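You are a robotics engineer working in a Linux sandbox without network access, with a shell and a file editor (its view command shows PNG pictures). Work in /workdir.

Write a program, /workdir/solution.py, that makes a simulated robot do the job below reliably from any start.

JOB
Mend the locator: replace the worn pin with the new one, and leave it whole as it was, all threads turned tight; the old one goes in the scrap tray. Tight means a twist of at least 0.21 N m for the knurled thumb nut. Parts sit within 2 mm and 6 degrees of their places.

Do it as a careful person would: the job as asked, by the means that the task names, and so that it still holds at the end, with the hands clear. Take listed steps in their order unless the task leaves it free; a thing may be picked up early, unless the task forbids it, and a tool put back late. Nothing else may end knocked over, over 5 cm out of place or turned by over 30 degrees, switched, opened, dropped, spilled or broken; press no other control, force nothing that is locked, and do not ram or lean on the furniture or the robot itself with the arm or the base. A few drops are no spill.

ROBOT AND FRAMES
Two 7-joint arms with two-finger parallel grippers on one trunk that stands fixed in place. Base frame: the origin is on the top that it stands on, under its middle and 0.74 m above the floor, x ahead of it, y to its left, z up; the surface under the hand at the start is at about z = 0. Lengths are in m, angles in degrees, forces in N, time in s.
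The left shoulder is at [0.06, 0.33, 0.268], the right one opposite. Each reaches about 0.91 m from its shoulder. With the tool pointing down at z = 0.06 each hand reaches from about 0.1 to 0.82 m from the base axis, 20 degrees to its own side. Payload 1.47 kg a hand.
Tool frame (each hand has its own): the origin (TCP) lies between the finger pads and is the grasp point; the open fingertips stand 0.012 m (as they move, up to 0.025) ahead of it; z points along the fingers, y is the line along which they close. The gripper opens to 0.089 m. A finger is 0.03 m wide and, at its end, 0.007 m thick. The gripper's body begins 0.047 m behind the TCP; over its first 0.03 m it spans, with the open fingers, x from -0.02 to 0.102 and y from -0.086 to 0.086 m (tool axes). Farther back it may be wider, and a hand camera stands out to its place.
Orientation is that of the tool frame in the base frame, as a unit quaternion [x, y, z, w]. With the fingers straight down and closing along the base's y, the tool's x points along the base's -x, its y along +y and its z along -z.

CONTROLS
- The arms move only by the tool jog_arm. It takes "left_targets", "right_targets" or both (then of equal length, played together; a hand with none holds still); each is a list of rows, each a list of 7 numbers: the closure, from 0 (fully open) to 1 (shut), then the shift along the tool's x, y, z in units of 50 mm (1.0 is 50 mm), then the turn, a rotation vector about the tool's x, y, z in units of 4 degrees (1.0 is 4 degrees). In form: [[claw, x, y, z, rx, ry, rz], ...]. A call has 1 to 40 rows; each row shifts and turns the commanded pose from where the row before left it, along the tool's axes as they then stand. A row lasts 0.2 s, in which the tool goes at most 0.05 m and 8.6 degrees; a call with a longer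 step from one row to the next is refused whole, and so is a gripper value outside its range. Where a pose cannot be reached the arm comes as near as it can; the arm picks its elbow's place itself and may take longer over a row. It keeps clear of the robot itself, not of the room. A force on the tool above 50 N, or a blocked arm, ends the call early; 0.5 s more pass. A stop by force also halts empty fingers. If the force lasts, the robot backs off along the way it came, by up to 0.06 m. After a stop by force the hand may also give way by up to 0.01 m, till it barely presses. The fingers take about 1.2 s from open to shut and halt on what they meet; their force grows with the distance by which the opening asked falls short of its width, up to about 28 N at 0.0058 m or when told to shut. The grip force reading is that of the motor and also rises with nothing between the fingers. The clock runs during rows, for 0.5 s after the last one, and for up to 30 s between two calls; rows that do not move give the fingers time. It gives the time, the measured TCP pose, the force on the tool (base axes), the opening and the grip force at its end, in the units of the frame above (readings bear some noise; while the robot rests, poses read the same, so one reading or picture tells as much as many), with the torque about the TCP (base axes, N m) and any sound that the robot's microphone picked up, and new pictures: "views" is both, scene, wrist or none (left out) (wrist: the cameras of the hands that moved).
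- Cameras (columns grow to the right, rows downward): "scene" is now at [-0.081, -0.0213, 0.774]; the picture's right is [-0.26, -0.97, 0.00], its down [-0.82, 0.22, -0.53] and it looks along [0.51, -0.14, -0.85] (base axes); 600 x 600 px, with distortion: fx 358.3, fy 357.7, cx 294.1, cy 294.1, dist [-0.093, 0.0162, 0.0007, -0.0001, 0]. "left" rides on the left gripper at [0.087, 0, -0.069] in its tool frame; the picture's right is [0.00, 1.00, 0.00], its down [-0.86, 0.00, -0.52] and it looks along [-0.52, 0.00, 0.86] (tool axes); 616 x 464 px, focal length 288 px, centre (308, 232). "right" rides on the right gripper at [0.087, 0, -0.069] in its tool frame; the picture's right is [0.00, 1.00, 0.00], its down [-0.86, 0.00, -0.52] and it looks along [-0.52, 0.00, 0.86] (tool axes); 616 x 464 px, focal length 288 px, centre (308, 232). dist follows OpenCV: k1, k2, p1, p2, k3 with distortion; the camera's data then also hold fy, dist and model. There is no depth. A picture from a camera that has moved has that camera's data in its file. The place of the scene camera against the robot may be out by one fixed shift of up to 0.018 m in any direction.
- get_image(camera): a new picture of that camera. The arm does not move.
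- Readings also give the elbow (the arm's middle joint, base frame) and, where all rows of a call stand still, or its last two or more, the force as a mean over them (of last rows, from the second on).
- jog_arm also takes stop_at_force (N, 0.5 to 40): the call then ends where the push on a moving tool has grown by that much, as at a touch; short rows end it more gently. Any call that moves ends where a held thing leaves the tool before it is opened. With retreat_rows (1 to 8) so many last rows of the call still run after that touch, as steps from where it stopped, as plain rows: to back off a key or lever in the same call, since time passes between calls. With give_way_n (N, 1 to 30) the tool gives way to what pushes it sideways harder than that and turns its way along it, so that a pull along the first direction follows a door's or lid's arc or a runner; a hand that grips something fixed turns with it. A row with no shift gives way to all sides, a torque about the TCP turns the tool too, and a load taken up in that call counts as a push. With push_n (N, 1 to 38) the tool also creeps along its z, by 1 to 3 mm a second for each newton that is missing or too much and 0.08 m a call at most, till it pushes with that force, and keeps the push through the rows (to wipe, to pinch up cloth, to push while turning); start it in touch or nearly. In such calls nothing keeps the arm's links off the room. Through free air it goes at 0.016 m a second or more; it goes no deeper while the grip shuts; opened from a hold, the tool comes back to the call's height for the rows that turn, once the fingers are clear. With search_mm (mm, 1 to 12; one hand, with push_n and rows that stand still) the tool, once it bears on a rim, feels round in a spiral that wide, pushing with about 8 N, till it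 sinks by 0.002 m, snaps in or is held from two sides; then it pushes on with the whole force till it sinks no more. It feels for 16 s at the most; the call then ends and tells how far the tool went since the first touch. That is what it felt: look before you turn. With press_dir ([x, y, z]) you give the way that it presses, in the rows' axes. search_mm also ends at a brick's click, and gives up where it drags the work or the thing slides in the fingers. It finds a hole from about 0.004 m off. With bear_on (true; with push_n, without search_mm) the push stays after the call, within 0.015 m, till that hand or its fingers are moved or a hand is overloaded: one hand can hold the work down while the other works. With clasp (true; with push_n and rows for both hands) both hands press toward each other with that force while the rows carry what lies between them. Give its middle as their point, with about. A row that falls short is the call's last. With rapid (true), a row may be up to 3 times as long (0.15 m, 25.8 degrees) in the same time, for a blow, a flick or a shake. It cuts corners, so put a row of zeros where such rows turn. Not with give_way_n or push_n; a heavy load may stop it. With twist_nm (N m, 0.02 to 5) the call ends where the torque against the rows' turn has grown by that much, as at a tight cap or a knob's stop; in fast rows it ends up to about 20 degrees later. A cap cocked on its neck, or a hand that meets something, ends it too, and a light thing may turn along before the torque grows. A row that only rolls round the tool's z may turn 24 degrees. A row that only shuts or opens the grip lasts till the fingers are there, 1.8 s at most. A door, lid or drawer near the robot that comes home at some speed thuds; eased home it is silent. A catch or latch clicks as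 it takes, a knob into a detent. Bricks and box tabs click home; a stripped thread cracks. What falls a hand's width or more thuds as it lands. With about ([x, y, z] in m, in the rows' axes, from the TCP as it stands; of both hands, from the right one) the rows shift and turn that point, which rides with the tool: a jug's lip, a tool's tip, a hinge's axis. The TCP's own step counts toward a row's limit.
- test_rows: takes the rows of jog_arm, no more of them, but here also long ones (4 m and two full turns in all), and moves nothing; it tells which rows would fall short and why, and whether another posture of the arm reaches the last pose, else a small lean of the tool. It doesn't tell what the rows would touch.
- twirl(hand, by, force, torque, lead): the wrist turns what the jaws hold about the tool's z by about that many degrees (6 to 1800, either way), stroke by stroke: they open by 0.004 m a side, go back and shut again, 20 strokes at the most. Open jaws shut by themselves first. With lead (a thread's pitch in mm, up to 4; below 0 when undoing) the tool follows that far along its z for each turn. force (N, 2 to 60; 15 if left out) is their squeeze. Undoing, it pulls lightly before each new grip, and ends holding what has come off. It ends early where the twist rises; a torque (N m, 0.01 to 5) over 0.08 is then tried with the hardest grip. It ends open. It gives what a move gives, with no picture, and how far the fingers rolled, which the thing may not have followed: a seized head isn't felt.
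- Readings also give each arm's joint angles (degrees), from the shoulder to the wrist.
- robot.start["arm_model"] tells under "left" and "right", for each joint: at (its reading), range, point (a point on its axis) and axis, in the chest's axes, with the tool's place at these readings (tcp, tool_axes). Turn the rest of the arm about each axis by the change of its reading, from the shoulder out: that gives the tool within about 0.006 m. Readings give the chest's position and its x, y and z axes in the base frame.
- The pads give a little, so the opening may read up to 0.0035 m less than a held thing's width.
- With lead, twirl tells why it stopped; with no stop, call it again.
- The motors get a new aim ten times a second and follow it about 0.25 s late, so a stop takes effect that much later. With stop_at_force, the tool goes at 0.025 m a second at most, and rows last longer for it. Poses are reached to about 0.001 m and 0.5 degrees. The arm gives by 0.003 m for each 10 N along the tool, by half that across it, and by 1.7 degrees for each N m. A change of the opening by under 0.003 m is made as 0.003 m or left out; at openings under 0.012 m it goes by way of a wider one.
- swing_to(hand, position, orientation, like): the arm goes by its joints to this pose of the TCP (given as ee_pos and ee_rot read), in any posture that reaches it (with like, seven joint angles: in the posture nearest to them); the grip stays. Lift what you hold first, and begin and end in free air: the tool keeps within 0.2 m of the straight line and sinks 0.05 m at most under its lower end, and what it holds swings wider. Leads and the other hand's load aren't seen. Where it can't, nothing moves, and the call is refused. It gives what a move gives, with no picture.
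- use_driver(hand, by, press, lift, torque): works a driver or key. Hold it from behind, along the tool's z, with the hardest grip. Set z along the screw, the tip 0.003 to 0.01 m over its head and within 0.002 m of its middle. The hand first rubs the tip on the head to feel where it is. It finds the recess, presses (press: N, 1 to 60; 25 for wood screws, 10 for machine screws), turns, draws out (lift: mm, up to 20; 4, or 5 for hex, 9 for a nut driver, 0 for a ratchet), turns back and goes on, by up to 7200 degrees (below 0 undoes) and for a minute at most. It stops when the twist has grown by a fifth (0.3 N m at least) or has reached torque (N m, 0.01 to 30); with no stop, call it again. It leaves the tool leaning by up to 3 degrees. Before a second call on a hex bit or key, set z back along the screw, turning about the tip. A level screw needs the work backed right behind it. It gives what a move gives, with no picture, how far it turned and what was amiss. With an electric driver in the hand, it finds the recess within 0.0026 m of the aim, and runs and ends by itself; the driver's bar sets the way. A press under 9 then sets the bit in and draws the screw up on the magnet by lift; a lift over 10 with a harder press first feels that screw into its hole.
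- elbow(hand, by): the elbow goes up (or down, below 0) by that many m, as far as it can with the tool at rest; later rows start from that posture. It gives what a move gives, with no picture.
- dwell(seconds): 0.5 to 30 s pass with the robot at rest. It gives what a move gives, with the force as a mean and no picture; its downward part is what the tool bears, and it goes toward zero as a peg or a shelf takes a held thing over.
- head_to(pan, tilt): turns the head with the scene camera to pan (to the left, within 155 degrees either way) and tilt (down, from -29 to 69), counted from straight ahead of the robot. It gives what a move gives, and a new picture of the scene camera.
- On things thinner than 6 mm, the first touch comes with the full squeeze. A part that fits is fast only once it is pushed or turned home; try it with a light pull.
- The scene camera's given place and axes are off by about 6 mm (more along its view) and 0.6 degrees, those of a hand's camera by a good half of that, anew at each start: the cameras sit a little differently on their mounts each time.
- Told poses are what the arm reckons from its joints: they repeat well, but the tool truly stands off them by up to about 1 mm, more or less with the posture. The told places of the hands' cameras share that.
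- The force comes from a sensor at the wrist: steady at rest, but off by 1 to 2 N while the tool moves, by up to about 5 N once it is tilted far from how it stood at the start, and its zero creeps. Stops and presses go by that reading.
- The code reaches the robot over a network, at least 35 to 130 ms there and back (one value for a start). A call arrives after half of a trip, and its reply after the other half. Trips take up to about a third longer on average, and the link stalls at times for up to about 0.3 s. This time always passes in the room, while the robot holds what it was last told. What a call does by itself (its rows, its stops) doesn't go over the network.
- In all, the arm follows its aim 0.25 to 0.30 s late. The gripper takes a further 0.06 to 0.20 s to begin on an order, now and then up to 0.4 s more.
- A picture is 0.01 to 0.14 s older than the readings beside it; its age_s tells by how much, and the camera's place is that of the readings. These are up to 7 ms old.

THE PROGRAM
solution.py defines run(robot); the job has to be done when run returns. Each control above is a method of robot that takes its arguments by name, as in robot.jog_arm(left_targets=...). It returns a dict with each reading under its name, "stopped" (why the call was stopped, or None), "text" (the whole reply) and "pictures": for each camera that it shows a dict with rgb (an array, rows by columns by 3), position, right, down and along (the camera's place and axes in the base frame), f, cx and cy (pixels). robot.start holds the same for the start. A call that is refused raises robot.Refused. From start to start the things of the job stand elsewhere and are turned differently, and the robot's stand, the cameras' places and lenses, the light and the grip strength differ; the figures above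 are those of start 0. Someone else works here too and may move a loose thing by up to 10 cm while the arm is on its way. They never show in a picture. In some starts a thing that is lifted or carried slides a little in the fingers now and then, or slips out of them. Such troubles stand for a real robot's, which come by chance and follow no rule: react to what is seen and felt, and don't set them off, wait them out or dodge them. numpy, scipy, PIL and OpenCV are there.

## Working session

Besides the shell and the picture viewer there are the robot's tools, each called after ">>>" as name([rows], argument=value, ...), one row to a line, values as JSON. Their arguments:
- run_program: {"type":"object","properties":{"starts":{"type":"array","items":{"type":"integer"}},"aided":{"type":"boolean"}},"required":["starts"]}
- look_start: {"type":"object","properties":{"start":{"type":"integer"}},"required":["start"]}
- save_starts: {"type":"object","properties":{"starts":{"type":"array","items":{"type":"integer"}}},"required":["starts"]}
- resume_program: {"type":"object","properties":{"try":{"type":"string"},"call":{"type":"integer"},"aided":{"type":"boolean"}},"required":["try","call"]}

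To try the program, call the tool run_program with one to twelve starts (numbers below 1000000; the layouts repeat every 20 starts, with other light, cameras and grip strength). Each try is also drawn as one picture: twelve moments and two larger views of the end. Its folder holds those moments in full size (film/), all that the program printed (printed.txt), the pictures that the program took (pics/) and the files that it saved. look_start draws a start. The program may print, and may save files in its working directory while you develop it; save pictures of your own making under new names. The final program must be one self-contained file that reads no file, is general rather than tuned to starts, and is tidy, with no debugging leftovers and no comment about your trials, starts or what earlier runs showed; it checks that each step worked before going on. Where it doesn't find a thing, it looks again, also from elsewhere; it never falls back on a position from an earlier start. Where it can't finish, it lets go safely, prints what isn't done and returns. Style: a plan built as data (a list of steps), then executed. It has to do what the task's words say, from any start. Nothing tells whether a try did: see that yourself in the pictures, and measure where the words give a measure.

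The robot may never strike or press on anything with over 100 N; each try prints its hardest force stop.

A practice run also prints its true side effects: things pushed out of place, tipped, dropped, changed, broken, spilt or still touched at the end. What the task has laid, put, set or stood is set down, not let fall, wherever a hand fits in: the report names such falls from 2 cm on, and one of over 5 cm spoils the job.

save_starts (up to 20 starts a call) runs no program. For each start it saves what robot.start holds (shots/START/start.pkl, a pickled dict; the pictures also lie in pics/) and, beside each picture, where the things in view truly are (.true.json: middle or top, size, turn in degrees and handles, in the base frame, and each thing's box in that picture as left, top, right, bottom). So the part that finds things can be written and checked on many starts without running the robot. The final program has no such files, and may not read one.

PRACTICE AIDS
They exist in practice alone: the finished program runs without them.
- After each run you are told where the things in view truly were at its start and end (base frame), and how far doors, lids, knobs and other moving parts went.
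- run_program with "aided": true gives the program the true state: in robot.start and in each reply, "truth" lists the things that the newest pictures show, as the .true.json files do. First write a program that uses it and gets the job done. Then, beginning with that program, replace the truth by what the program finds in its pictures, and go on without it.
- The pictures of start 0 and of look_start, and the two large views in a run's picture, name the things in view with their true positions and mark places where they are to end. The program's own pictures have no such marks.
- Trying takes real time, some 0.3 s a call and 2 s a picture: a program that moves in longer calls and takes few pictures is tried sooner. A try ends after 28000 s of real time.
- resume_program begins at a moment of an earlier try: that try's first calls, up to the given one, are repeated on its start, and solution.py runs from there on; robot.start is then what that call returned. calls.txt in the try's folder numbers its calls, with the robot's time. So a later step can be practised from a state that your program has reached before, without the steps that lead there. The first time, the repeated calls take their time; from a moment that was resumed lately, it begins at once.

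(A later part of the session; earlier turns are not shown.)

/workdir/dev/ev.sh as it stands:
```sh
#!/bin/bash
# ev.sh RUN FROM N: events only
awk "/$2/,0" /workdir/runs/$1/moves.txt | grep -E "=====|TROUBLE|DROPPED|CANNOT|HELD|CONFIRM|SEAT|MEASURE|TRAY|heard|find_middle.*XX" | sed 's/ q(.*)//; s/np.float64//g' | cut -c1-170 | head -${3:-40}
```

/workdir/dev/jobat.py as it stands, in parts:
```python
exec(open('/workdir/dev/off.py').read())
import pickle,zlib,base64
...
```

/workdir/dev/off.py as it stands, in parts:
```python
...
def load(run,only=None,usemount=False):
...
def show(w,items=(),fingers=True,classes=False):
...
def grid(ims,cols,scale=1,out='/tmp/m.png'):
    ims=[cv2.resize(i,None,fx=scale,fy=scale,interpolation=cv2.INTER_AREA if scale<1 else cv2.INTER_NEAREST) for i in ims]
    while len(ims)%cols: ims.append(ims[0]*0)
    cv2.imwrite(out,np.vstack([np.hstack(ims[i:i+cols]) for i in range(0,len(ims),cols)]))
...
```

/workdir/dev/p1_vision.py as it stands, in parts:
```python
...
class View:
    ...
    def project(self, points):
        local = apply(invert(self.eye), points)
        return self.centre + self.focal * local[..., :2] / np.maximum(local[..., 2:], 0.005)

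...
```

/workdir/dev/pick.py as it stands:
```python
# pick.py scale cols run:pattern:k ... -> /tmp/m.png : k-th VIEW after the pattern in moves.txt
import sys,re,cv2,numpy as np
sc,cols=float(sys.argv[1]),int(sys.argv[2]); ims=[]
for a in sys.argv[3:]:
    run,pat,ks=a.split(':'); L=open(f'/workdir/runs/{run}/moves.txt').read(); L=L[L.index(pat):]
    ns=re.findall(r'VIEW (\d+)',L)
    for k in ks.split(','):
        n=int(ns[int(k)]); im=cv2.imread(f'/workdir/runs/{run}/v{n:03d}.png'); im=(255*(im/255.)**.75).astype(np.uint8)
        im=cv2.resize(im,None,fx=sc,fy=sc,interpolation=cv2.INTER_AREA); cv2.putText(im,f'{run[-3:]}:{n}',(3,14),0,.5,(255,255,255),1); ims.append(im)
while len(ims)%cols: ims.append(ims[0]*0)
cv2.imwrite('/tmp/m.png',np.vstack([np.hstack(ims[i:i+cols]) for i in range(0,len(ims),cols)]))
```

>>> run_program(starts=[137,139,141,138,142,143,144,146], aided=true)

```text
start 137: the program ran to its end; ended at 1958 s after 1113 calls; force stops 0; side effects: none; picture: runs/025_start137/film.png
truly, at the start (base frame, m): new pin middle [0.34, 0.2, 0.053], turned -90.0 degrees; blue keeper plate middle [0.285, 0.0, 0.11], turned -90.0 degrees; black rest block middle [0.285, 0.0, 0.127], turned -90.0 degrees; knurled thumb nut middle [0.285, 0.042, 0.141], turned -90.0 degrees; knurled thumb nut middle [0.285, -0.042, 0.141], turned -90.0 degrees; worn pin middle [0.285, 0.0, 0.124], turned -90.0 degrees; loc scrap top [0.342, -0.211, 0.004], turned -90.0 degrees; leaflet middle [0.578, -0.036, 0.133], turned -100.0 degrees; scrap tray middle [0.342, -0.211, 0.018], turned -90.0 degrees
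truly, at the end (base frame, m): new pin middle [0.285, 0.0, 0.124], turned -135.0 degrees; blue keeper plate middle [0.285, 0.0, 0.11], turned -90.0 degrees; black rest block middle [0.285, 0.0, 0.127], turned -90.0 degrees; knurled thumb nut middle [0.331, -0.512, 0.009], turned 61.0 degrees; knurled thumb nut middle [0.311, -0.244, 0.013], turned 102.0 degrees; worn pin middle [0.344, -0.208, 0.013], turned 179.0 degrees; loc scrap top [0.342, -0.21, 0.004], turned -90.0 degrees; scrap tray middle [0.342, -0.21, 0.018], turned -90.0 degrees
screw on the first nut: (induced) drop of first nut
screw on the first nut: the first nut was not found
screw on the first nut: the first nut was not found
screw on the first nut: the first nut was not found
screw on the first nut: the first nut was not found
screw on the first nut: the first nut was not found
screw on the first nut: the first nut was not found
screw on the first nut: the first nut was not found
Not done: screw on the first nut; screw on the second nut; make sure that the first nut is still tight; make sure that the worn pin still lies in the tray; take the hands clear

start 139: the program ran to its end; ended at 892 s after 571 calls; force stops 0; side effects: none; picture: runs/025_start139/film.png
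truly, at the start (base frame, m): new pin middle [0.34, 0.35, 0.053], turned -90.0 degrees; blue keeper plate middle [0.285, 0.15, 0.11], turned -90.0 degrees; black rest block middle [0.285, 0.15, 0.127], turned -90.0 degrees; knurled thumb nut middle [0.285, 0.192, 0.141], turned -90.0 degrees; knurled thumb nut middle [0.285, 0.108, 0.141], turned -90.0 degrees; worn pin middle [0.285, 0.15, 0.124], turned -90.0 degrees; loc scrap top [0.257, -0.088, 0.004], turned -118.0 degrees; leaflet middle [0.56, 0.095, 0.133], turned -91.0 degrees; scrap tray middle [0.257, -0.088, 0.018], turned -118.0 degrees
truly, at the end (base frame, m): new pin middle [0.285, 0.15, 0.124], turned -121.0 degrees; blue keeper plate middle [0.285, 0.15, 0.11], turned -90.0 degrees; black rest block middle [0.285, 0.149, 0.127], turned -90.0 degrees; knurled thumb nut middle [0.285, 0.192, 0.141], turned 24.0 degrees; knurled thumb nut middle [0.285, 0.108, 0.141], turned 6.0 degrees; worn pin middle [0.26, -0.09, 0.013], turned -25.0 degrees; loc scrap top [0.256, -0.09, 0.004], turned -117.0 degrees
take off the first nut: (induced) drop of first nut
take off the second nut: (induced) drop of second nut
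take off the keeper plate: (induced) drop of keeper plate
lay the worn pin in the scrap tray: (induced) drop of worn pin
The locator is mended.

start 141: the program ran to its end; ended at 1043 s after 642 calls; force stops 0; side effects: none; picture: runs/025_start141/film.png
truly, at the start (base frame, m): new pin middle [0.39, 0.25, 0.053], turned -90.0 degrees; blue keeper plate middle [0.335, 0.05, 0.11], turned -90.0 degrees; black rest block middle [0.335, 0.05, 0.127], turned -90.0 degrees; knurled thumb nut middle [0.335, 0.092, 0.141], turned -90.0 degrees; knurled thumb nut middle [0.335, 0.008, 0.141], turned -90.0 degrees; worn pin middle [0.335, 0.05, 0.124], turned -90.0 degrees; loc scrap top [0.434, -0.244, 0.004], turned -74.0 degrees; scrap tray middle [0.434, -0.244, 0.018], turned -74.0 degrees; leaflet middle [0.583, 0.126, 0.133], turned -91.0 degrees
truly, at the end (base frame, m): new pin middle [0.335, 0.05, 0.124], turned -120.0 degrees; blue keeper plate middle [0.335, 0.05, 0.11], turned -90.0 degrees; black rest block middle [0.335, 0.05, 0.127], turned -90.0 degrees; knurled thumb nut middle [0.335, 0.092, 0.141], turned -122.0 degrees; knurled thumb nut middle [0.335, 0.008, 0.141], turned -22.0 degrees; worn pin middle [0.448, -0.26, 0.013], turned -158.0 degrees; loc scrap top [0.435, -0.249, 0.004], turned -73.0 degrees; scrap tray middle [0.435, -0.249, 0.018], turned -73.0 degrees
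take off the first nut: (induced) drop of first nut
lay the worn pin in the scrap tray: (induced) drop of worn pin
fit the keeper plate: (induced) drop of keeper plate
fit the rest block: (induced) drop of rest block
The locator is mended.

start 138: the program ran to its end; ended at 971 s after 615 calls; force stops 0; side effects: none; picture: runs/025_start138/film.png
truly, at the start (base frame, m): new pin middle [0.39, 0.25, 0.053], turned -90.0 degrees; blue keeper plate middle [0.335, 0.05, 0.11], turned -90.0 degrees; black rest block middle [0.335, 0.05, 0.127], turned -90.0 degrees; knurled thumb nut middle [0.335, 0.092, 0.141], turned -90.0 degrees; knurled thumb nut middle [0.335, 0.008, 0.141], turned -90.0 degrees; worn pin middle [0.335, 0.05, 0.124], turned -90.0 degrees; loc scrap top [0.298, -0.168, 0.004], turned -105.0 degrees; leaflet middle [0.652, 0.165, 0.133], turned -89.0 degrees; scrap tray middle [0.298, -0.168, 0.018], turned -105.0 degrees
truly, at the end (base frame, m): new pin middle [0.335, 0.05, 0.124], turned -80.0 degrees; blue keeper plate middle [0.335, 0.049, 0.11], turned -90.0 degrees; black rest block middle [0.335, 0.05, 0.127], turned 90.0 degrees; knurled thumb nut middle [0.335, 0.092, 0.141], turned 15.0 degrees; knurled thumb nut middle [0.335, 0.008, 0.141], turned 34.0 degrees; worn pin middle [0.243, -0.361, 0.014], turned -73.0 degrees; loc scrap top [0.241, -0.364, 0.004], turned -160.0 degrees; scrap tray middle [0.241, -0.364, 0.018], turned -160.0 degrees
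take off the rest block: the right hand lost what it held
fit the new pin: (induced) drop of new pin
fit the new pin: the left hand lost what it held
fit the new pin: (induced) drop of new pin
screw on the first nut: (induced) drop of first nut
screw on the first nut: the first nut did not sit properly in the fingers
The locator is mended.

start 142: the program ran to its end; ended at 1666 s after 964 calls; force stops 0; side effects: none; picture: runs/025_start142/film.png
truly, at the start (base frame, m): new pin middle [0.34, 0.35, 0.053], turned -90.0 degrees; blue keeper plate middle [0.285, 0.15, 0.11], turned -90.0 degrees; black rest block middle [0.285, 0.15, 0.127], turned -90.0 degrees; knurled thumb nut middle [0.285, 0.192, 0.141], turned -90.0 degrees; knurled thumb nut middle [0.285, 0.108, 0.141], turned -90.0 degrees; worn pin middle [0.285, 0.15, 0.124], turned -90.0 degrees; loc scrap top [0.266, -0.116, 0.004], turned -120.0 degrees; leaflet middle [0.608, 0.158, 0.133], turned -95.0 degrees; scrap tray middle [0.266, -0.116, 0.018], turned -120.0 degrees
truly, at the end (base frame, m): new pin middle [0.285, 0.15, 0.124], turned -122.0 degrees; blue keeper plate middle [0.285, 0.15, 0.11], turned -90.0 degrees; black rest block middle [0.285, 0.15, 0.127], turned -89.0 degrees; knurled thumb nut middle [0.392, -0.312, 0.009], turned -156.0 degrees; knurled thumb nut middle [0.102, -0.127, 0.009], turned -63.0 degrees; worn pin middle [0.266, -0.116, 0.014], turned 164.0 degrees; loc scrap top [0.267, -0.117, 0.004], turned -118.0 degrees
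fit the keeper plate: (induced) drop of keeper plate
screw on the first nut: (induced) drop of first nut
screw on the first nut: the first nut was not found
screw on the first nut: the first nut was not found
screw on the first nut: the first nut was not found
screw on the first nut: the first nut was not found
screw on the first nut: the first nut was not found
screw on the first nut: the first nut was not found
screw on the first nut: the first nut was not found
Not done: screw on the first nut; screw on the second nut; make sure that the first nut is still tight; make sure that the worn pin still lies in the tray; take the hands clear

start 143: the program ran to its end; ended at 1224 s after 746 calls; force stops 0; side effects: none; picture: runs/025_start143/film.png
truly, at the start (base frame, m): new pin middle [0.29, 0.35, 0.053], turned -90.0 degrees; blue keeper plate middle [0.235, 0.15, 0.11], turned -90.0 degrees; black rest block middle [0.235, 0.15, 0.127], turned -90.0 degrees; knurled thumb nut middle [0.235, 0.192, 0.141], turned -90.0 degrees; knurled thumb nut middle [0.235, 0.108, 0.141], turned -90.0 degrees; worn pin middle [0.235, 0.15, 0.124], turned -90.0 degrees; loc scrap top [0.284, -0.124, 0.004], turned -112.0 degrees; leaflet middle [0.538, 0.198, 0.133], turned -103.0 degrees
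truly, at the end (base frame, m): new pin middle [0.235, 0.15, 0.124], turned -121.0 degrees; blue keeper plate middle [0.236, 0.15, 0.11], turned -90.0 degrees; black rest block middle [0.235, 0.151, 0.127], turned -90.0 degrees; knurled thumb nut middle [0.235, 0.192, 0.141], turned -108.0 degrees; knurled thumb nut middle [0.235, 0.108, 0.141], turned -75.0 degrees; worn pin middle [0.29, -0.131, 0.013], turned 172.0 degrees; loc scrap top [0.283, -0.131, 0.004], turned -110.0 degrees
take off the second nut: (induced) drop of second nut
take off the second nut: the second nut was not found
take off the second nut: the second nut was not found
fit the new pin: (induced) drop of new pin
fit the keeper plate: (induced) drop of keeper plate
fit the keeper plate: (induced) drop of keeper plate
The locator is mended.

start 144: the program ran to its end; ended at 1455 s after 1255 calls; force stops 0; side effects: loc nut0 is still touched; picture: runs/025_start144/film.png
truly, at the start (base frame, m): new pin middle [0.34, 0.2, 0.053], turned -90.0 degrees; blue keeper plate middle [0.285, 0.0, 0.11], turned -90.0 degrees; black rest block middle [0.285, 0.0, 0.127], turned -90.0 degrees; knurled thumb nut middle [0.285, 0.042, 0.141], turned -90.0 degrees; knurled thumb nut middle [0.285, -0.042, 0.141], turned -90.0 degrees; worn pin middle [0.285, 0.0, 0.124], turned -90.0 degrees; loc scrap top [0.444, -0.267, 0.004], turned -112.0 degrees; leaflet middle [0.499, 0.129, 0.133], turned -80.0 degrees; scrap tray middle [0.444, -0.267, 0.018], turned -112.0 degrees
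truly, at the end (base frame, m): new pin middle [0.285, 0.0, 0.124], turned -169.0 degrees; blue keeper plate middle [0.285, 0.0, 0.11], turned -89.0 degrees; black rest block middle [0.286, -0.001, 0.127], turned -90.0 degrees; knurled thumb nut middle [0.417, -0.106, 0.071], turned 141.0 degrees; knurled thumb nut middle [0.285, -0.042, 0.141], turned -38.0 degrees; scrap tray middle [0.444, -0.267, 0.018], turned -112.0 degrees; leaflet middle [0.5, 0.129, 0.133], turned -80.0 degrees
take off the first nut: (induced) drop of first nut
take off the second nut: (induced) drop of second nut
lay the worn pin in the scrap tray: (induced) drop of worn pin
fit the new pin: (induced) drop of new pin
screw on the first nut: the first nut could not be taken squarely
screw on the first nut: the first nut could not be taken squarely
screw on the first nut: the first nut could not be taken squarely
screw on the first nut: the first nut could not be taken squarely
screw on the first nut: the first nut could not be taken squarely
screw on the first nut: the first nut could not be taken squarely
screw on the first nut: the first nut could not be taken squarely
screw on the second nut: there is no place to leave the second nut
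screw on the second nut: there is no place to leave the second nut
screw on the second nut: there is no place to leave the second nut
screw on the second nut: there is no place to leave the second nut
screw on the second nut: there is no place to leave the second nut
screw on the second nut: there is no place to leave the second nut
screw on the second nut: there is no place to leave the second nut
screw on the second nut: there is no place to leave the second nut
let go safely: there is no place to leave the second nut
let go safely: there is no place to leave the second nut
let go safely: there is no place to leave the second nut
let go safely: there is no place to leave the second nut
let go safely: there is no place to leave the second nut
let go safely: there is no place to leave the second nut
let go safely: there is no place to leave the second nut
let go safely: there is no place to leave the second nut
Not done: screw on the second nut; make sure that the first nut is still tight; make sure that the worn pin still lies in the tray; take the hands clear

start 146: the program ran to its end; ended at 987 s after 583 calls; force stops 0; side effects: none; picture: runs/025_start146/film.png
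truly, at the start (base frame, m): new pin middle [0.29, 0.35, 0.053], turned -90.0 degrees; blue keeper plate middle [0.235, 0.15, 0.11], turned -90.0 degrees; black rest block middle [0.235, 0.15, 0.127], turned -90.0 degrees; knurled thumb nut middle [0.235, 0.192, 0.141], turned -90.0 degrees; knurled thumb nut middle [0.235, 0.108, 0.141], turned -90.0 degrees; worn pin middle [0.235, 0.15, 0.124], turned -90.0 degrees; loc scrap top [0.253, -0.157, 0.004], turned -116.0 degrees; leaflet middle [0.512, 0.19, 0.133], turned -87.0 degrees; scrap tray middle [0.253, -0.157, 0.018], turned -116.0 degrees
truly, at the end (base frame, m): new pin middle [0.235, 0.15, 0.124], turned -120.0 degrees; blue keeper plate middle [0.235, 0.15, 0.11], turned -90.0 degrees; black rest block middle [0.235, 0.15, 0.127], turned -90.0 degrees; knurled thumb nut middle [0.235, 0.192, 0.141], turned -41.0 degrees; knurled thumb nut middle [0.235, 0.108, 0.141], turned -67.0 degrees; worn pin middle [0.253, -0.154, 0.013], turned 20.0 degrees; loc scrap top [0.253, -0.157, 0.004], turned -116.0 degrees
take off the rest block: (induced) drop of rest block
take off the keeper plate: (induced) drop of keeper plate
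take off the keeper plate: (induced) drop of keeper plate
lay the worn pin in the scrap tray: (induced) drop of worn pin
The locator is mended.
```

```bash
cd /workdir; dev/ev.sh 025_start137 "DROPPED first nut" 16; echo; dev/ev.sh 025_start142 "DROPPED first nut" 14; echo; dev/ev.sh 025_start143 "DROPPED second nut" 22;  echo; dev/ev.sh 025_start144 "===== screw on the first" 30
```

```text
[572] DROPPED first nut (300 -108 184) travel<start_nut<screw_on
[572] TROUBLE (induced) drop of first nut
[596] TRAY True 0.60 (342.3 -209.7 -0.0) yaw90.1 up(0.00 0.00 1.00)
[596] MEASURE first nut (309.4 -241.1 11.3) (0 4 20 22 25 35) 0.64 (316.0 -237.0 6.1) yaw-134.0 up(-0.44 -0.58 0.68) ERR(1.0 1.7 -0.8) yaw-56.0 ttilt180
[610] MEASURE first nut (207.3 74.5 14.0) (0 14) None
[622] TRAY True 0.52 (339.8 -208.9 -0.0) yaw90.2 up(0.00 0.00 1.00)
[622] MEASURE first nut (300.5 -107.5 0.0) (0 35) None
[634] MEASURE first nut (285.0 0.1 104.0) (0 30 116 132 138 142) None
[666] MEASURE first nut (164.4 176.4 14.0) (0) None
[678] MEASURE first nut (319.5 9.4 14.0) (0 14 30 132 138) 0.24 (280.1 -10.8 152.0) yaw146.6 up(0.55 0.83 0.00) ERR(-25.9 240.7 139.0) yaw44.6 ttilt180
[714] MEASURE first nut (165.9 -20.4 14.0) (0) None
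[725] MEASURE first nut (172.7 -155.4 14.0) (0) None
[738] TRAY True 0.74 (340.6 -209.5 -0.0) yaw90.1 up(0.00 0.00 1.00)
[738] MEASURE first nut (339.8 -208.9 -0.0) (0 4 20 22 25) 0.63 (311.1 -235.2 6.1) yaw-98.5 up(-0.06 -0.73 0.68) ERR(-0.4 2.3 -0.7) yaw-20.5 ttilt180
[738] TROUBLE the first nut was not found
[761] TRAY True 0.57 (343.3 -209.5 -0.0) yaw90.0 up(0.00 0.00 1.00)

[543] DROPPED first nut (283 108 211) travel<start_nut<screw_on
[543] TROUBLE (induced) drop of first nut
[555] MEASURE first nut (284.8 149.9 104.0) (0 30 116 132 138 142) None
[576] CANNOT left (0.102 -0.125 0.573 -200.323 0.000) can_get_to<views_round<examine
[576] CANNOT left (0.102 -0.125 0.575 29.677 0.000) can_get_to<views_round<examine
[576] MEASURE first nut (102.4 -125.5 11.3) (0) 0.89 (95.0 -121.6 6.1) yaw-36.2 up(0.59 -0.43 0.68) ERR(-1.7 1.5 3.3) yaw26.8 ttilt0
[593] MEASURE first nut (233.4 150.5 14.0) (0 14 30 116 132) 0.22 (297.0 147.4 146.0) yaw104.0 up(-0.97 -0.24 -0.00) ERR(186.3 272.3 137.0) yaw-13.0 ttilt0
[604] MEASURE first nut (283.6 107.8 0.0) (0 14 30 116 132 138 142) None
[644] MEASURE first nut (318.8 224.7 14.0) (0 14 30 116 132) 0.14 (278.8 161.3 146.0) yaw172.7 up(-0.13 -0.99 -0.00) ERR(175.6 279.3 137.0) yaw55.7 ttilt0
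[657] MEASURE first nut (168.6 241.2 14.0) (0) None
[693] MEASURE first nut (170.8 60.8 14.0) (0) None
[704] TRAY True 0.58 (266.7 -117.0 -0.0) yaw61.8 up(0.00 0.00 1.00)
[704] MEASURE first nut (264.8 -115.1 -0.0) (0 4 22 25) None
[704] TROUBLE the first nut was not found

[329] DROPPED second nut (363 -272 71) travel<set_down<take_off
[329] TROUBLE (induced) drop of second nut
[353] TRAY True 0.70 (285.6 -123.0 -0.0) yaw68.1 up(0.00 0.00 1.00)
[353] MEASURE second nut (344.3 -215.2 11.3) (0 35) 0.91 (382.5 -248.0 0.0) yaw0.8 up(0.00 -0.00 1.00) ERR(0.5 1.0 0.0) yaw-25.2 ttilt0
[364] MEASURE second nut (363.1 -272.1 0.0) (0 18) 0.90 (382.7 -248.1 0.0) yaw-0.6 up(-0.00 0.00 1.00) ERR(0.7 0.9 0.0) yaw-26.6 ttilt0
[377] MEASURE second nut (234.9 150.6 104.0) (0 30 116 132 138 142) None
[406] CANNOT right (0.297 0.372 0.141 -16.329 0.000) can_get_to<views_round<examine
[406] CANNOT right (0.297 0.372 0.141 98.671 0.000) can_get_to<views_round<examine
[406] CANNOT right (0.297 0.372 0.141 213.671 0.000) can_get_to<views_round<examine
[406] MEASURE second nut (297.3 372.4 14.0) (0 28 33 98) None
[406] CANNOT right (0.245 0.426 0.255 -21.252 0.000) can_get_to<views_round<examine
[406] CANNOT right (0.245 0.426 0.134 93.748 0.000) can_get_to<views_round<examine
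[406] CANNOT right (0.245 0.426 0.134 208.748 0.000) can_get_to<views_round<examine
[406] MEASURE second nut (244.9 425.9 14.0) (0) None
[444] TRAY True 0.68 (283.7 -122.8 -0.0) yaw67.9 up(0.00 0.00 1.00)
[444] MEASURE second nut (285.6 -123.0 -0.0) (0 4) None
[444] TROUBLE the second nut was not found
[464] TRAY True 0.58 (286.0 -126.7 -0.0) yaw68.3 up(0.00 0.00 1.00)
[464] MEASURE second nut (343.9 -216.1 11.3) (0 35) 0.92 (382.1 -248.7 0.0) yaw-0.7 up(0.00 -0.00 1.00) ERR(0.1 0.3 0.0) yaw-26.7 ttilt0
[482] MEASURE second nut (282.2 410.5 14.0) (0 28) 0.24 (298.2 350.7 42.0) yaw-98.2 up(-0.99 0.14 0.00) ERR(-57.7 569.9 33.0) yaw61.8 ttilt0
[501] MEASURE second nut (363.1 -272.1 0.0) (0 18) 0.96 (382.4 -248.4 0.0) yaw2.4 up(0.00 0.00 1.00) ERR(0.4 0.6 0.0) yaw-23.6 ttilt0
[515] MEASURE second nut (234.9 150.6 104.0) (0 30 116 132 138 142) None

[639] ===== screw on the first nut calls 383
[647] CONFIRM first nut True ov0.91 sh0.84 d(0.1 -0.3 0.0) (347.8 -140.0 18.0) yaw180.0 up(0.00 -0.00 -1.00) ERR(-0.2 0.0 0.0) yaw-43.0 ttilt180
[652] HELD first nut 0.52 d(-0.1 0.0 0.1) hold(5.2 0.0 26.0) lean150.0 ERR(-0.0 0.1 0.0) yaw-43.0 ttilt180
[654] HELD first nut 0.51 d(-0.1 0.0 -0.1) hold(5.1 0.0 25.9) lean150.0 ERR(-0.6 0.1 -0.2) yaw-43.0 ttilt180
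[662] HELD first nut 0.93 d(-0.1 0.0 0.1) hold(5.1 0.0 26.0) lean150.0 ERR(0.3 0.3 -0.4) yaw-0.1 ttilt90
[666] CONFIRM first nut True ov0.93 sh0.98 d(-1.6 -0.2 0.0) (392.4 -407.4 14.0) yaw-64.6 up(0.90 0.43 -0.00) ERR(0.6 0.5 1.0) yaw1.4 ttilt90
[671] CONFIRM first nut True ov0.94 sh0.95 d(0.6 0.5 0.0) (393.1 -406.8 14.0) yaw-64.9 up(0.91 0.42 -0.00) ERR(1.2 1.0 1.0) yaw1.1 ttilt90
[677] HELD first nut 0.89 d(0.1 0.0 0.1) hold(0.0 0.0 15.9) lean90.2 ERR(1.3 0.9 0.9) yaw0.2 ttilt90
[678] HELD first nut 0.98 d(-0.0 0.0 0.3) hold(-0.0 0.0 16.1) lean90.3 ERR(1.0 0.7 0.4) yaw0.2 ttilt90
[680] HELD first nut 1.00 d(-0.0 0.0 0.0) hold(-0.0 0.0 16.2) lean90.4 ERR(0.7 0.9 1.0) yaw0.2 ttilt90
[684] CONFIRM first nut True ov0.94 sh0.96 d(0.1 -0.2 0.0) (392.4 -407.8 14.0) yaw-65.4 up(0.91 0.42 0.00) ERR(0.6 0.9 1.0) yaw-0.4 ttilt90
[687] CONFIRM first nut True ov0.94 sh0.99 d(0.0 -0.1 0.0) (392.4 -407.9 14.0) yaw-65.2 up(0.91 0.42 0.00) ERR(0.6 0.9 1.0) yaw-0.2 ttilt90
[692] HELD first nut 0.80 d(0.3 0.0 0.1) hold(0.3 0.0 16.0) lean90.2 ERR(0.8 1.1 0.9) yaw-0.3 ttilt90
[694] HELD first nut 0.93 d(-0.0 0.0 0.3) hold(0.2 0.0 16.2) lean90.4 ERR(1.7 1.0 0.8) yaw-0.3 ttilt90
[695] HELD first nut 1.00 d(-0.0 0.0 0.0) hold(0.2 0.0 16.2) lean90.5 ERR(1.0 1.0 1.3) yaw0.7 ttilt90
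[699] CONFIRM first nut True ov0.94 sh0.91 d(-0.3 0.2 0.0) (392.2 -407.8 14.0) yaw-65.4 up(0.91 0.42 -0.00) ERR(0.4 1.0 1.0) yaw-0.4 ttilt90
[702] CONFIRM first nut True ov0.94 sh0.96 d(0.0 0.1 0.0) (392.3 -407.6 14.0) yaw-65.7 up(0.91 0.41 -0.00) ERR(0.5 1.1 1.0) yaw-0.7 ttilt90
[707] HELD first nut 0.82 d(0.2 0.0 0.1) hold(-0.1 0.0 16.5) lean90.4 ERR(1.5 0.4 0.9) yaw-0.3 ttilt90
[709] HELD first nut 0.98 d(-0.0 0.0 0.2) hold(-0.2 0.0 16.7) lean90.5 ERR(1.3 0.1 1.1) yaw0.7 ttilt90
[710] HELD first nut 1.00 d(-0.0 0.0 0.0) hold(-0.2 0.0 16.7) lean90.6 ERR(1.4 0.9 0.2) yaw0.8 ttilt90
[715] CONFIRM first nut True ov0.94 sh0.94 d(-0.4 -0.2 0.0) (392.6 -407.0 14.0) yaw-65.6 up(0.91 0.41 0.00) ERR(0.8 0.7 1.0) yaw-0.6 ttilt90
[717] CONFIRM first nut True ov0.94 sh0.95 d(0.0 0.1 0.0) (392.6 -406.9 14.0) yaw-65.5 up(0.91 0.41 0.00) ERR(0.8 0.9 1.0) yaw-0.5 ttilt90
[723] HELD first nut 0.80 d(0.1 0.0 0.1) hold(0.3 0.0 16.0) lean90.0 ERR(1.1 0.6 1.0) yaw-0.9 ttilt90
[724] HELD first nut 1.00 d(-0.0 0.0 0.4) hold(0.3 0.0 16.3) lean90.2 ERR(1.3 0.4 0.4) yaw-1.7 ttilt90
[726] HELD first nut 1.00 d(-0.0 0.0 0.0) hold(0.3 0.0 16.4) lean90.3 ERR(0.3 0.5 0.9) yaw-0.8 ttilt90
[730] CONFIRM first nut True ov0.93 sh0.95 d(0.1 -0.3 0.0) (392.8 -408.2 14.0) yaw-65.1 up(0.91 0.42 0.00) ERR(1.0 0.6 1.0) yaw-0.1 ttilt90
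[730] TROUBLE the first nut could not be taken squarely
[734] CONFIRM first nut True ov0.94 sh0.99 d(-0.3 0.1 0.0) (392.5 -408.1 14.0) yaw-65.5 up(0.91 0.41 0.00) ERR(0.7 0.7 1.0) yaw-0.5 ttilt90
[739] HELD first nut 0.68 d(0.3 0.0 0.1) hold(0.6 0.0 16.0) lean90.0 ERR(1.1 0.7 0.9) yaw-0.5 ttilt90
[741] HELD first nut 0.98 d(-0.0 0.0 0.5) hold(0.6 0.0 16.5) lean90.2 ERR(0.6 0.4 0.3) yaw-0.5 ttilt90
```

```bash
cd /workdir; dev/ev.sh 025_start144 "===== screw on the second" 14; grep -c CANNOT runs/025_start144/moves.txt; awk '/===== screw on the second/,0' runs/025_start144/moves.txt | grep -v "CANNOT\|settle" | head -12 | cut -c1-200;  grep "VIEW.*examine" runs/025_start137/moves.txt | head -3; python dev/pick.py 0.7 3 025_start137:examine:0,1,2
```

```text
[1413] ===== screw on the second nut calls 1189
[1426] CONFIRM second nut True ov0.91 sh0.80 d(-1.3 -1.1 0.0) (421.2 -99.0 14.0) yaw-38.8 up(-0.63 -0.78 -0.00) ERR(-1.5 -1.0 1.0) yaw0.2 ttilt90
[1433] HELD second nut 0.52 d(0.3 0.0 -0.1) hold(1.9 0.0 19.0) lean60.0 ERR(-0.9 -0.9 1.0) yaw-74.7 ttilt90
[1436] HELD second nut 0.50 d(0.1 0.0 0.2) hold(2.0 0.0 19.2) lean60.0 ERR(-0.9 -1.2 0.0) yaw-56.9 ttilt90
[1436] CANNOT left (0.251 -0.178 0.023 38.808 60.023) can_get_to<landing<set_down
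[1436] CANNOT left (0.216 -0.158 0.023 38.808 60.023) can_get_to<landing<set_down
[1436] TROUBLE there is no place to leave the second nut
[1437] CANNOT left (0.251 -0.178 0.023 38.808 60.023) can_get_to<landing<set_down
[1437] CANNOT left (0.216 -0.158 0.023 38.808 60.023) can_get_to<landing<set_down
[1437] TROUBLE there is no place to leave the second nut
[1438] CANNOT left (0.251 -0.178 0.023 38.808 60.023) can_get_to<landing<set_down
[1438] CANNOT left (0.216 -0.158 0.023 38.808 60.023) can_get_to<landing<set_down
[1438] TROUBLE there is no place to leave the second nut
[1439] CANNOT left (0.251 -0.178 0.023 38.808 60.023) can_get_to<landing<set_down
32
[1413] ===== screw on the second nut calls 1189
[1417] park<make_way<can_get_to r (278.8 -480.5 359.4) r114.5 t0.3 F(-0.6 -0.4 -0.1) T0.02 w35.2 q(62 -77 -36 124 -42 122 -38)  
[1418] open_to<approach<take l (280.1 479.8 359.4) r-114.5 t0.3 F(-0.5 0.8 -0.5) T-0.01 w47.6 q(25 -54 -32 128 -26 100 -66)  
[1426] travel<approach<take l (411.6 -114.4 75.3) r-52.0 t-30.0 F(0.4 0.2 -1.3) T0.00 w47.6 q(62 38 0 91 -30 67 -50)  
[1426] VIEW 269 approach<take<fetch
[1426] CONFIRM second nut True ov0.91 sh0.80 d(-1.3 -1.1 0.0) (421.2 -99.0 14.0) yaw-38.8 up(-0.63 -0.78 -0.00) ERR(-1.5 -1.0 1.0) yaw0.2 ttilt90
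[1430] feel<take<fetch l (409.3 -115.5 31.4) r-51.1 t-30.0 F(0.3 0.1 -1.1) T0.00 w47.6 q(62 42 0 92 -32 62 -48)  
[1433] open_to<take<fetch l (409.2 -115.3 31.4) r-51.1 t-30.0 F(0.3 0.4 -1.0) T0.00 w25.6 q(62 42 0 92 -32 62 -48)  
[1433] VIEW 270 note_grip<take<fetch
[1433] HELD second nut 0.52 d(0.3 0.0 -0.1) hold(1.9 0.0 19.0) lean60.0 ERR(-0.9 -0.9 1.0) yaw-74.7 ttilt90
[1436] feel<take<fetch l (409.2 -115.6 88.7) r-51.0 t-30.0 F(0.5 0.2 -2.0) T0.00 w25.6 q(61 36 1 91 -30 68 -51)  
[1436] VIEW 271 check_grip<take<fetch
[511] VIEW 49 views_round<examine<search
[515] VIEW 50 views_round<examine<search
[522] VIEW 51 views_round<examine<search
```

View /tmp/m.png

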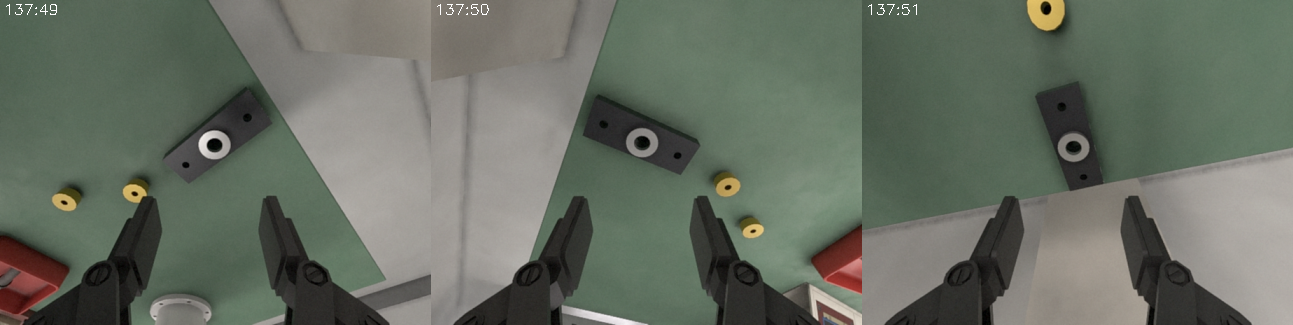

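```bash
cd /workdir; cat > /tmp/a.py <<'E'
exec(open('/workdir/dev/off.py').read())
import re
L=open('/workdir/runs/025_start137/moves.txt').read(); ns=[int(x) for x in re.findall(r'VIEW (\d+) views_round<examine',L[L.index('DROPPED first nut'):])][:3]; print(ns)
V=load('025_start137',ns,True)
def crop(w,im,p,h=60):
    q=np.round(w.project(p)).astype(int); im=np.pad(im,((h,h),(h,h),(0,0))); return cv2.resize(im[q[1]:q[1]+2*h,q[0]:q[0]+2*h],(300,300),interpolation=cv2.INTER_NEAREST)
p=np.array([.311,-.244,.013])
grid([crop(V[n],show(V[n],fingers=False,classes=c),p) for c in (False,True) for n in ns],3)
for n in ns:
    v=V[n]; q=np.round(v.project(p)).astype(int); sm=cv2.GaussianBlur(v.rgb,(0,0),1.0)+6; l=np.log(sm/v.camera.table)
    print(np.round((l[...,0]-l[...,1])[q[1],q[0]-28:q[0]+29:3],1)); print(np.round((l[...,2]-l[...,1])[q[1],q[0]-28:q[0]+29:3],1))
E
python /tmp/a.py
```

```text
[61, 62, 63]
[1.  1.  0.9 0.5 0.5 0.5 0.5 0.5 0.5 0.5 0.4 0.5 0.5 0.5 0.5 0.5 0.9 1.1 1. ]
[ 0.1  0.1  0.  -0.4 -0.7 -0.7 -0.7 -0.6 -0.6 -0.6 -0.6 -0.6 -0.7 -0.8 -0.7 -0.5 -0.3  0.1  0.1]
[0.8 0.9 0.9 0.6 0.4 0.4 0.4 0.4 0.4 0.4 0.4 0.4 0.4 0.4 0.4 0.4 0.5 0.8 0.8]
[ 0.2  0.2  0.1 -0.3 -0.5 -0.6 -0.6 -0.5 -0.5 -0.5 -0.5 -0.5 -0.5 -0.6 -0.5 -0.5 -0.4  0.1  0.2]
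[1.1 1.1 1.1 0.6 0.5 0.5 0.5 0.4 0.4 0.5 0.5 0.4 0.5 0.5 0.5 0.5 0.9 1.4 1.3]
[ 0.1  0.1  0.1 -0.4 -0.6 -0.7 -0.7 -0.6 -0.6 -0.7 -0.6 -0.6 -0.6 -0.7 -0.7 -0.6 -0.3  0.   0.1]
```

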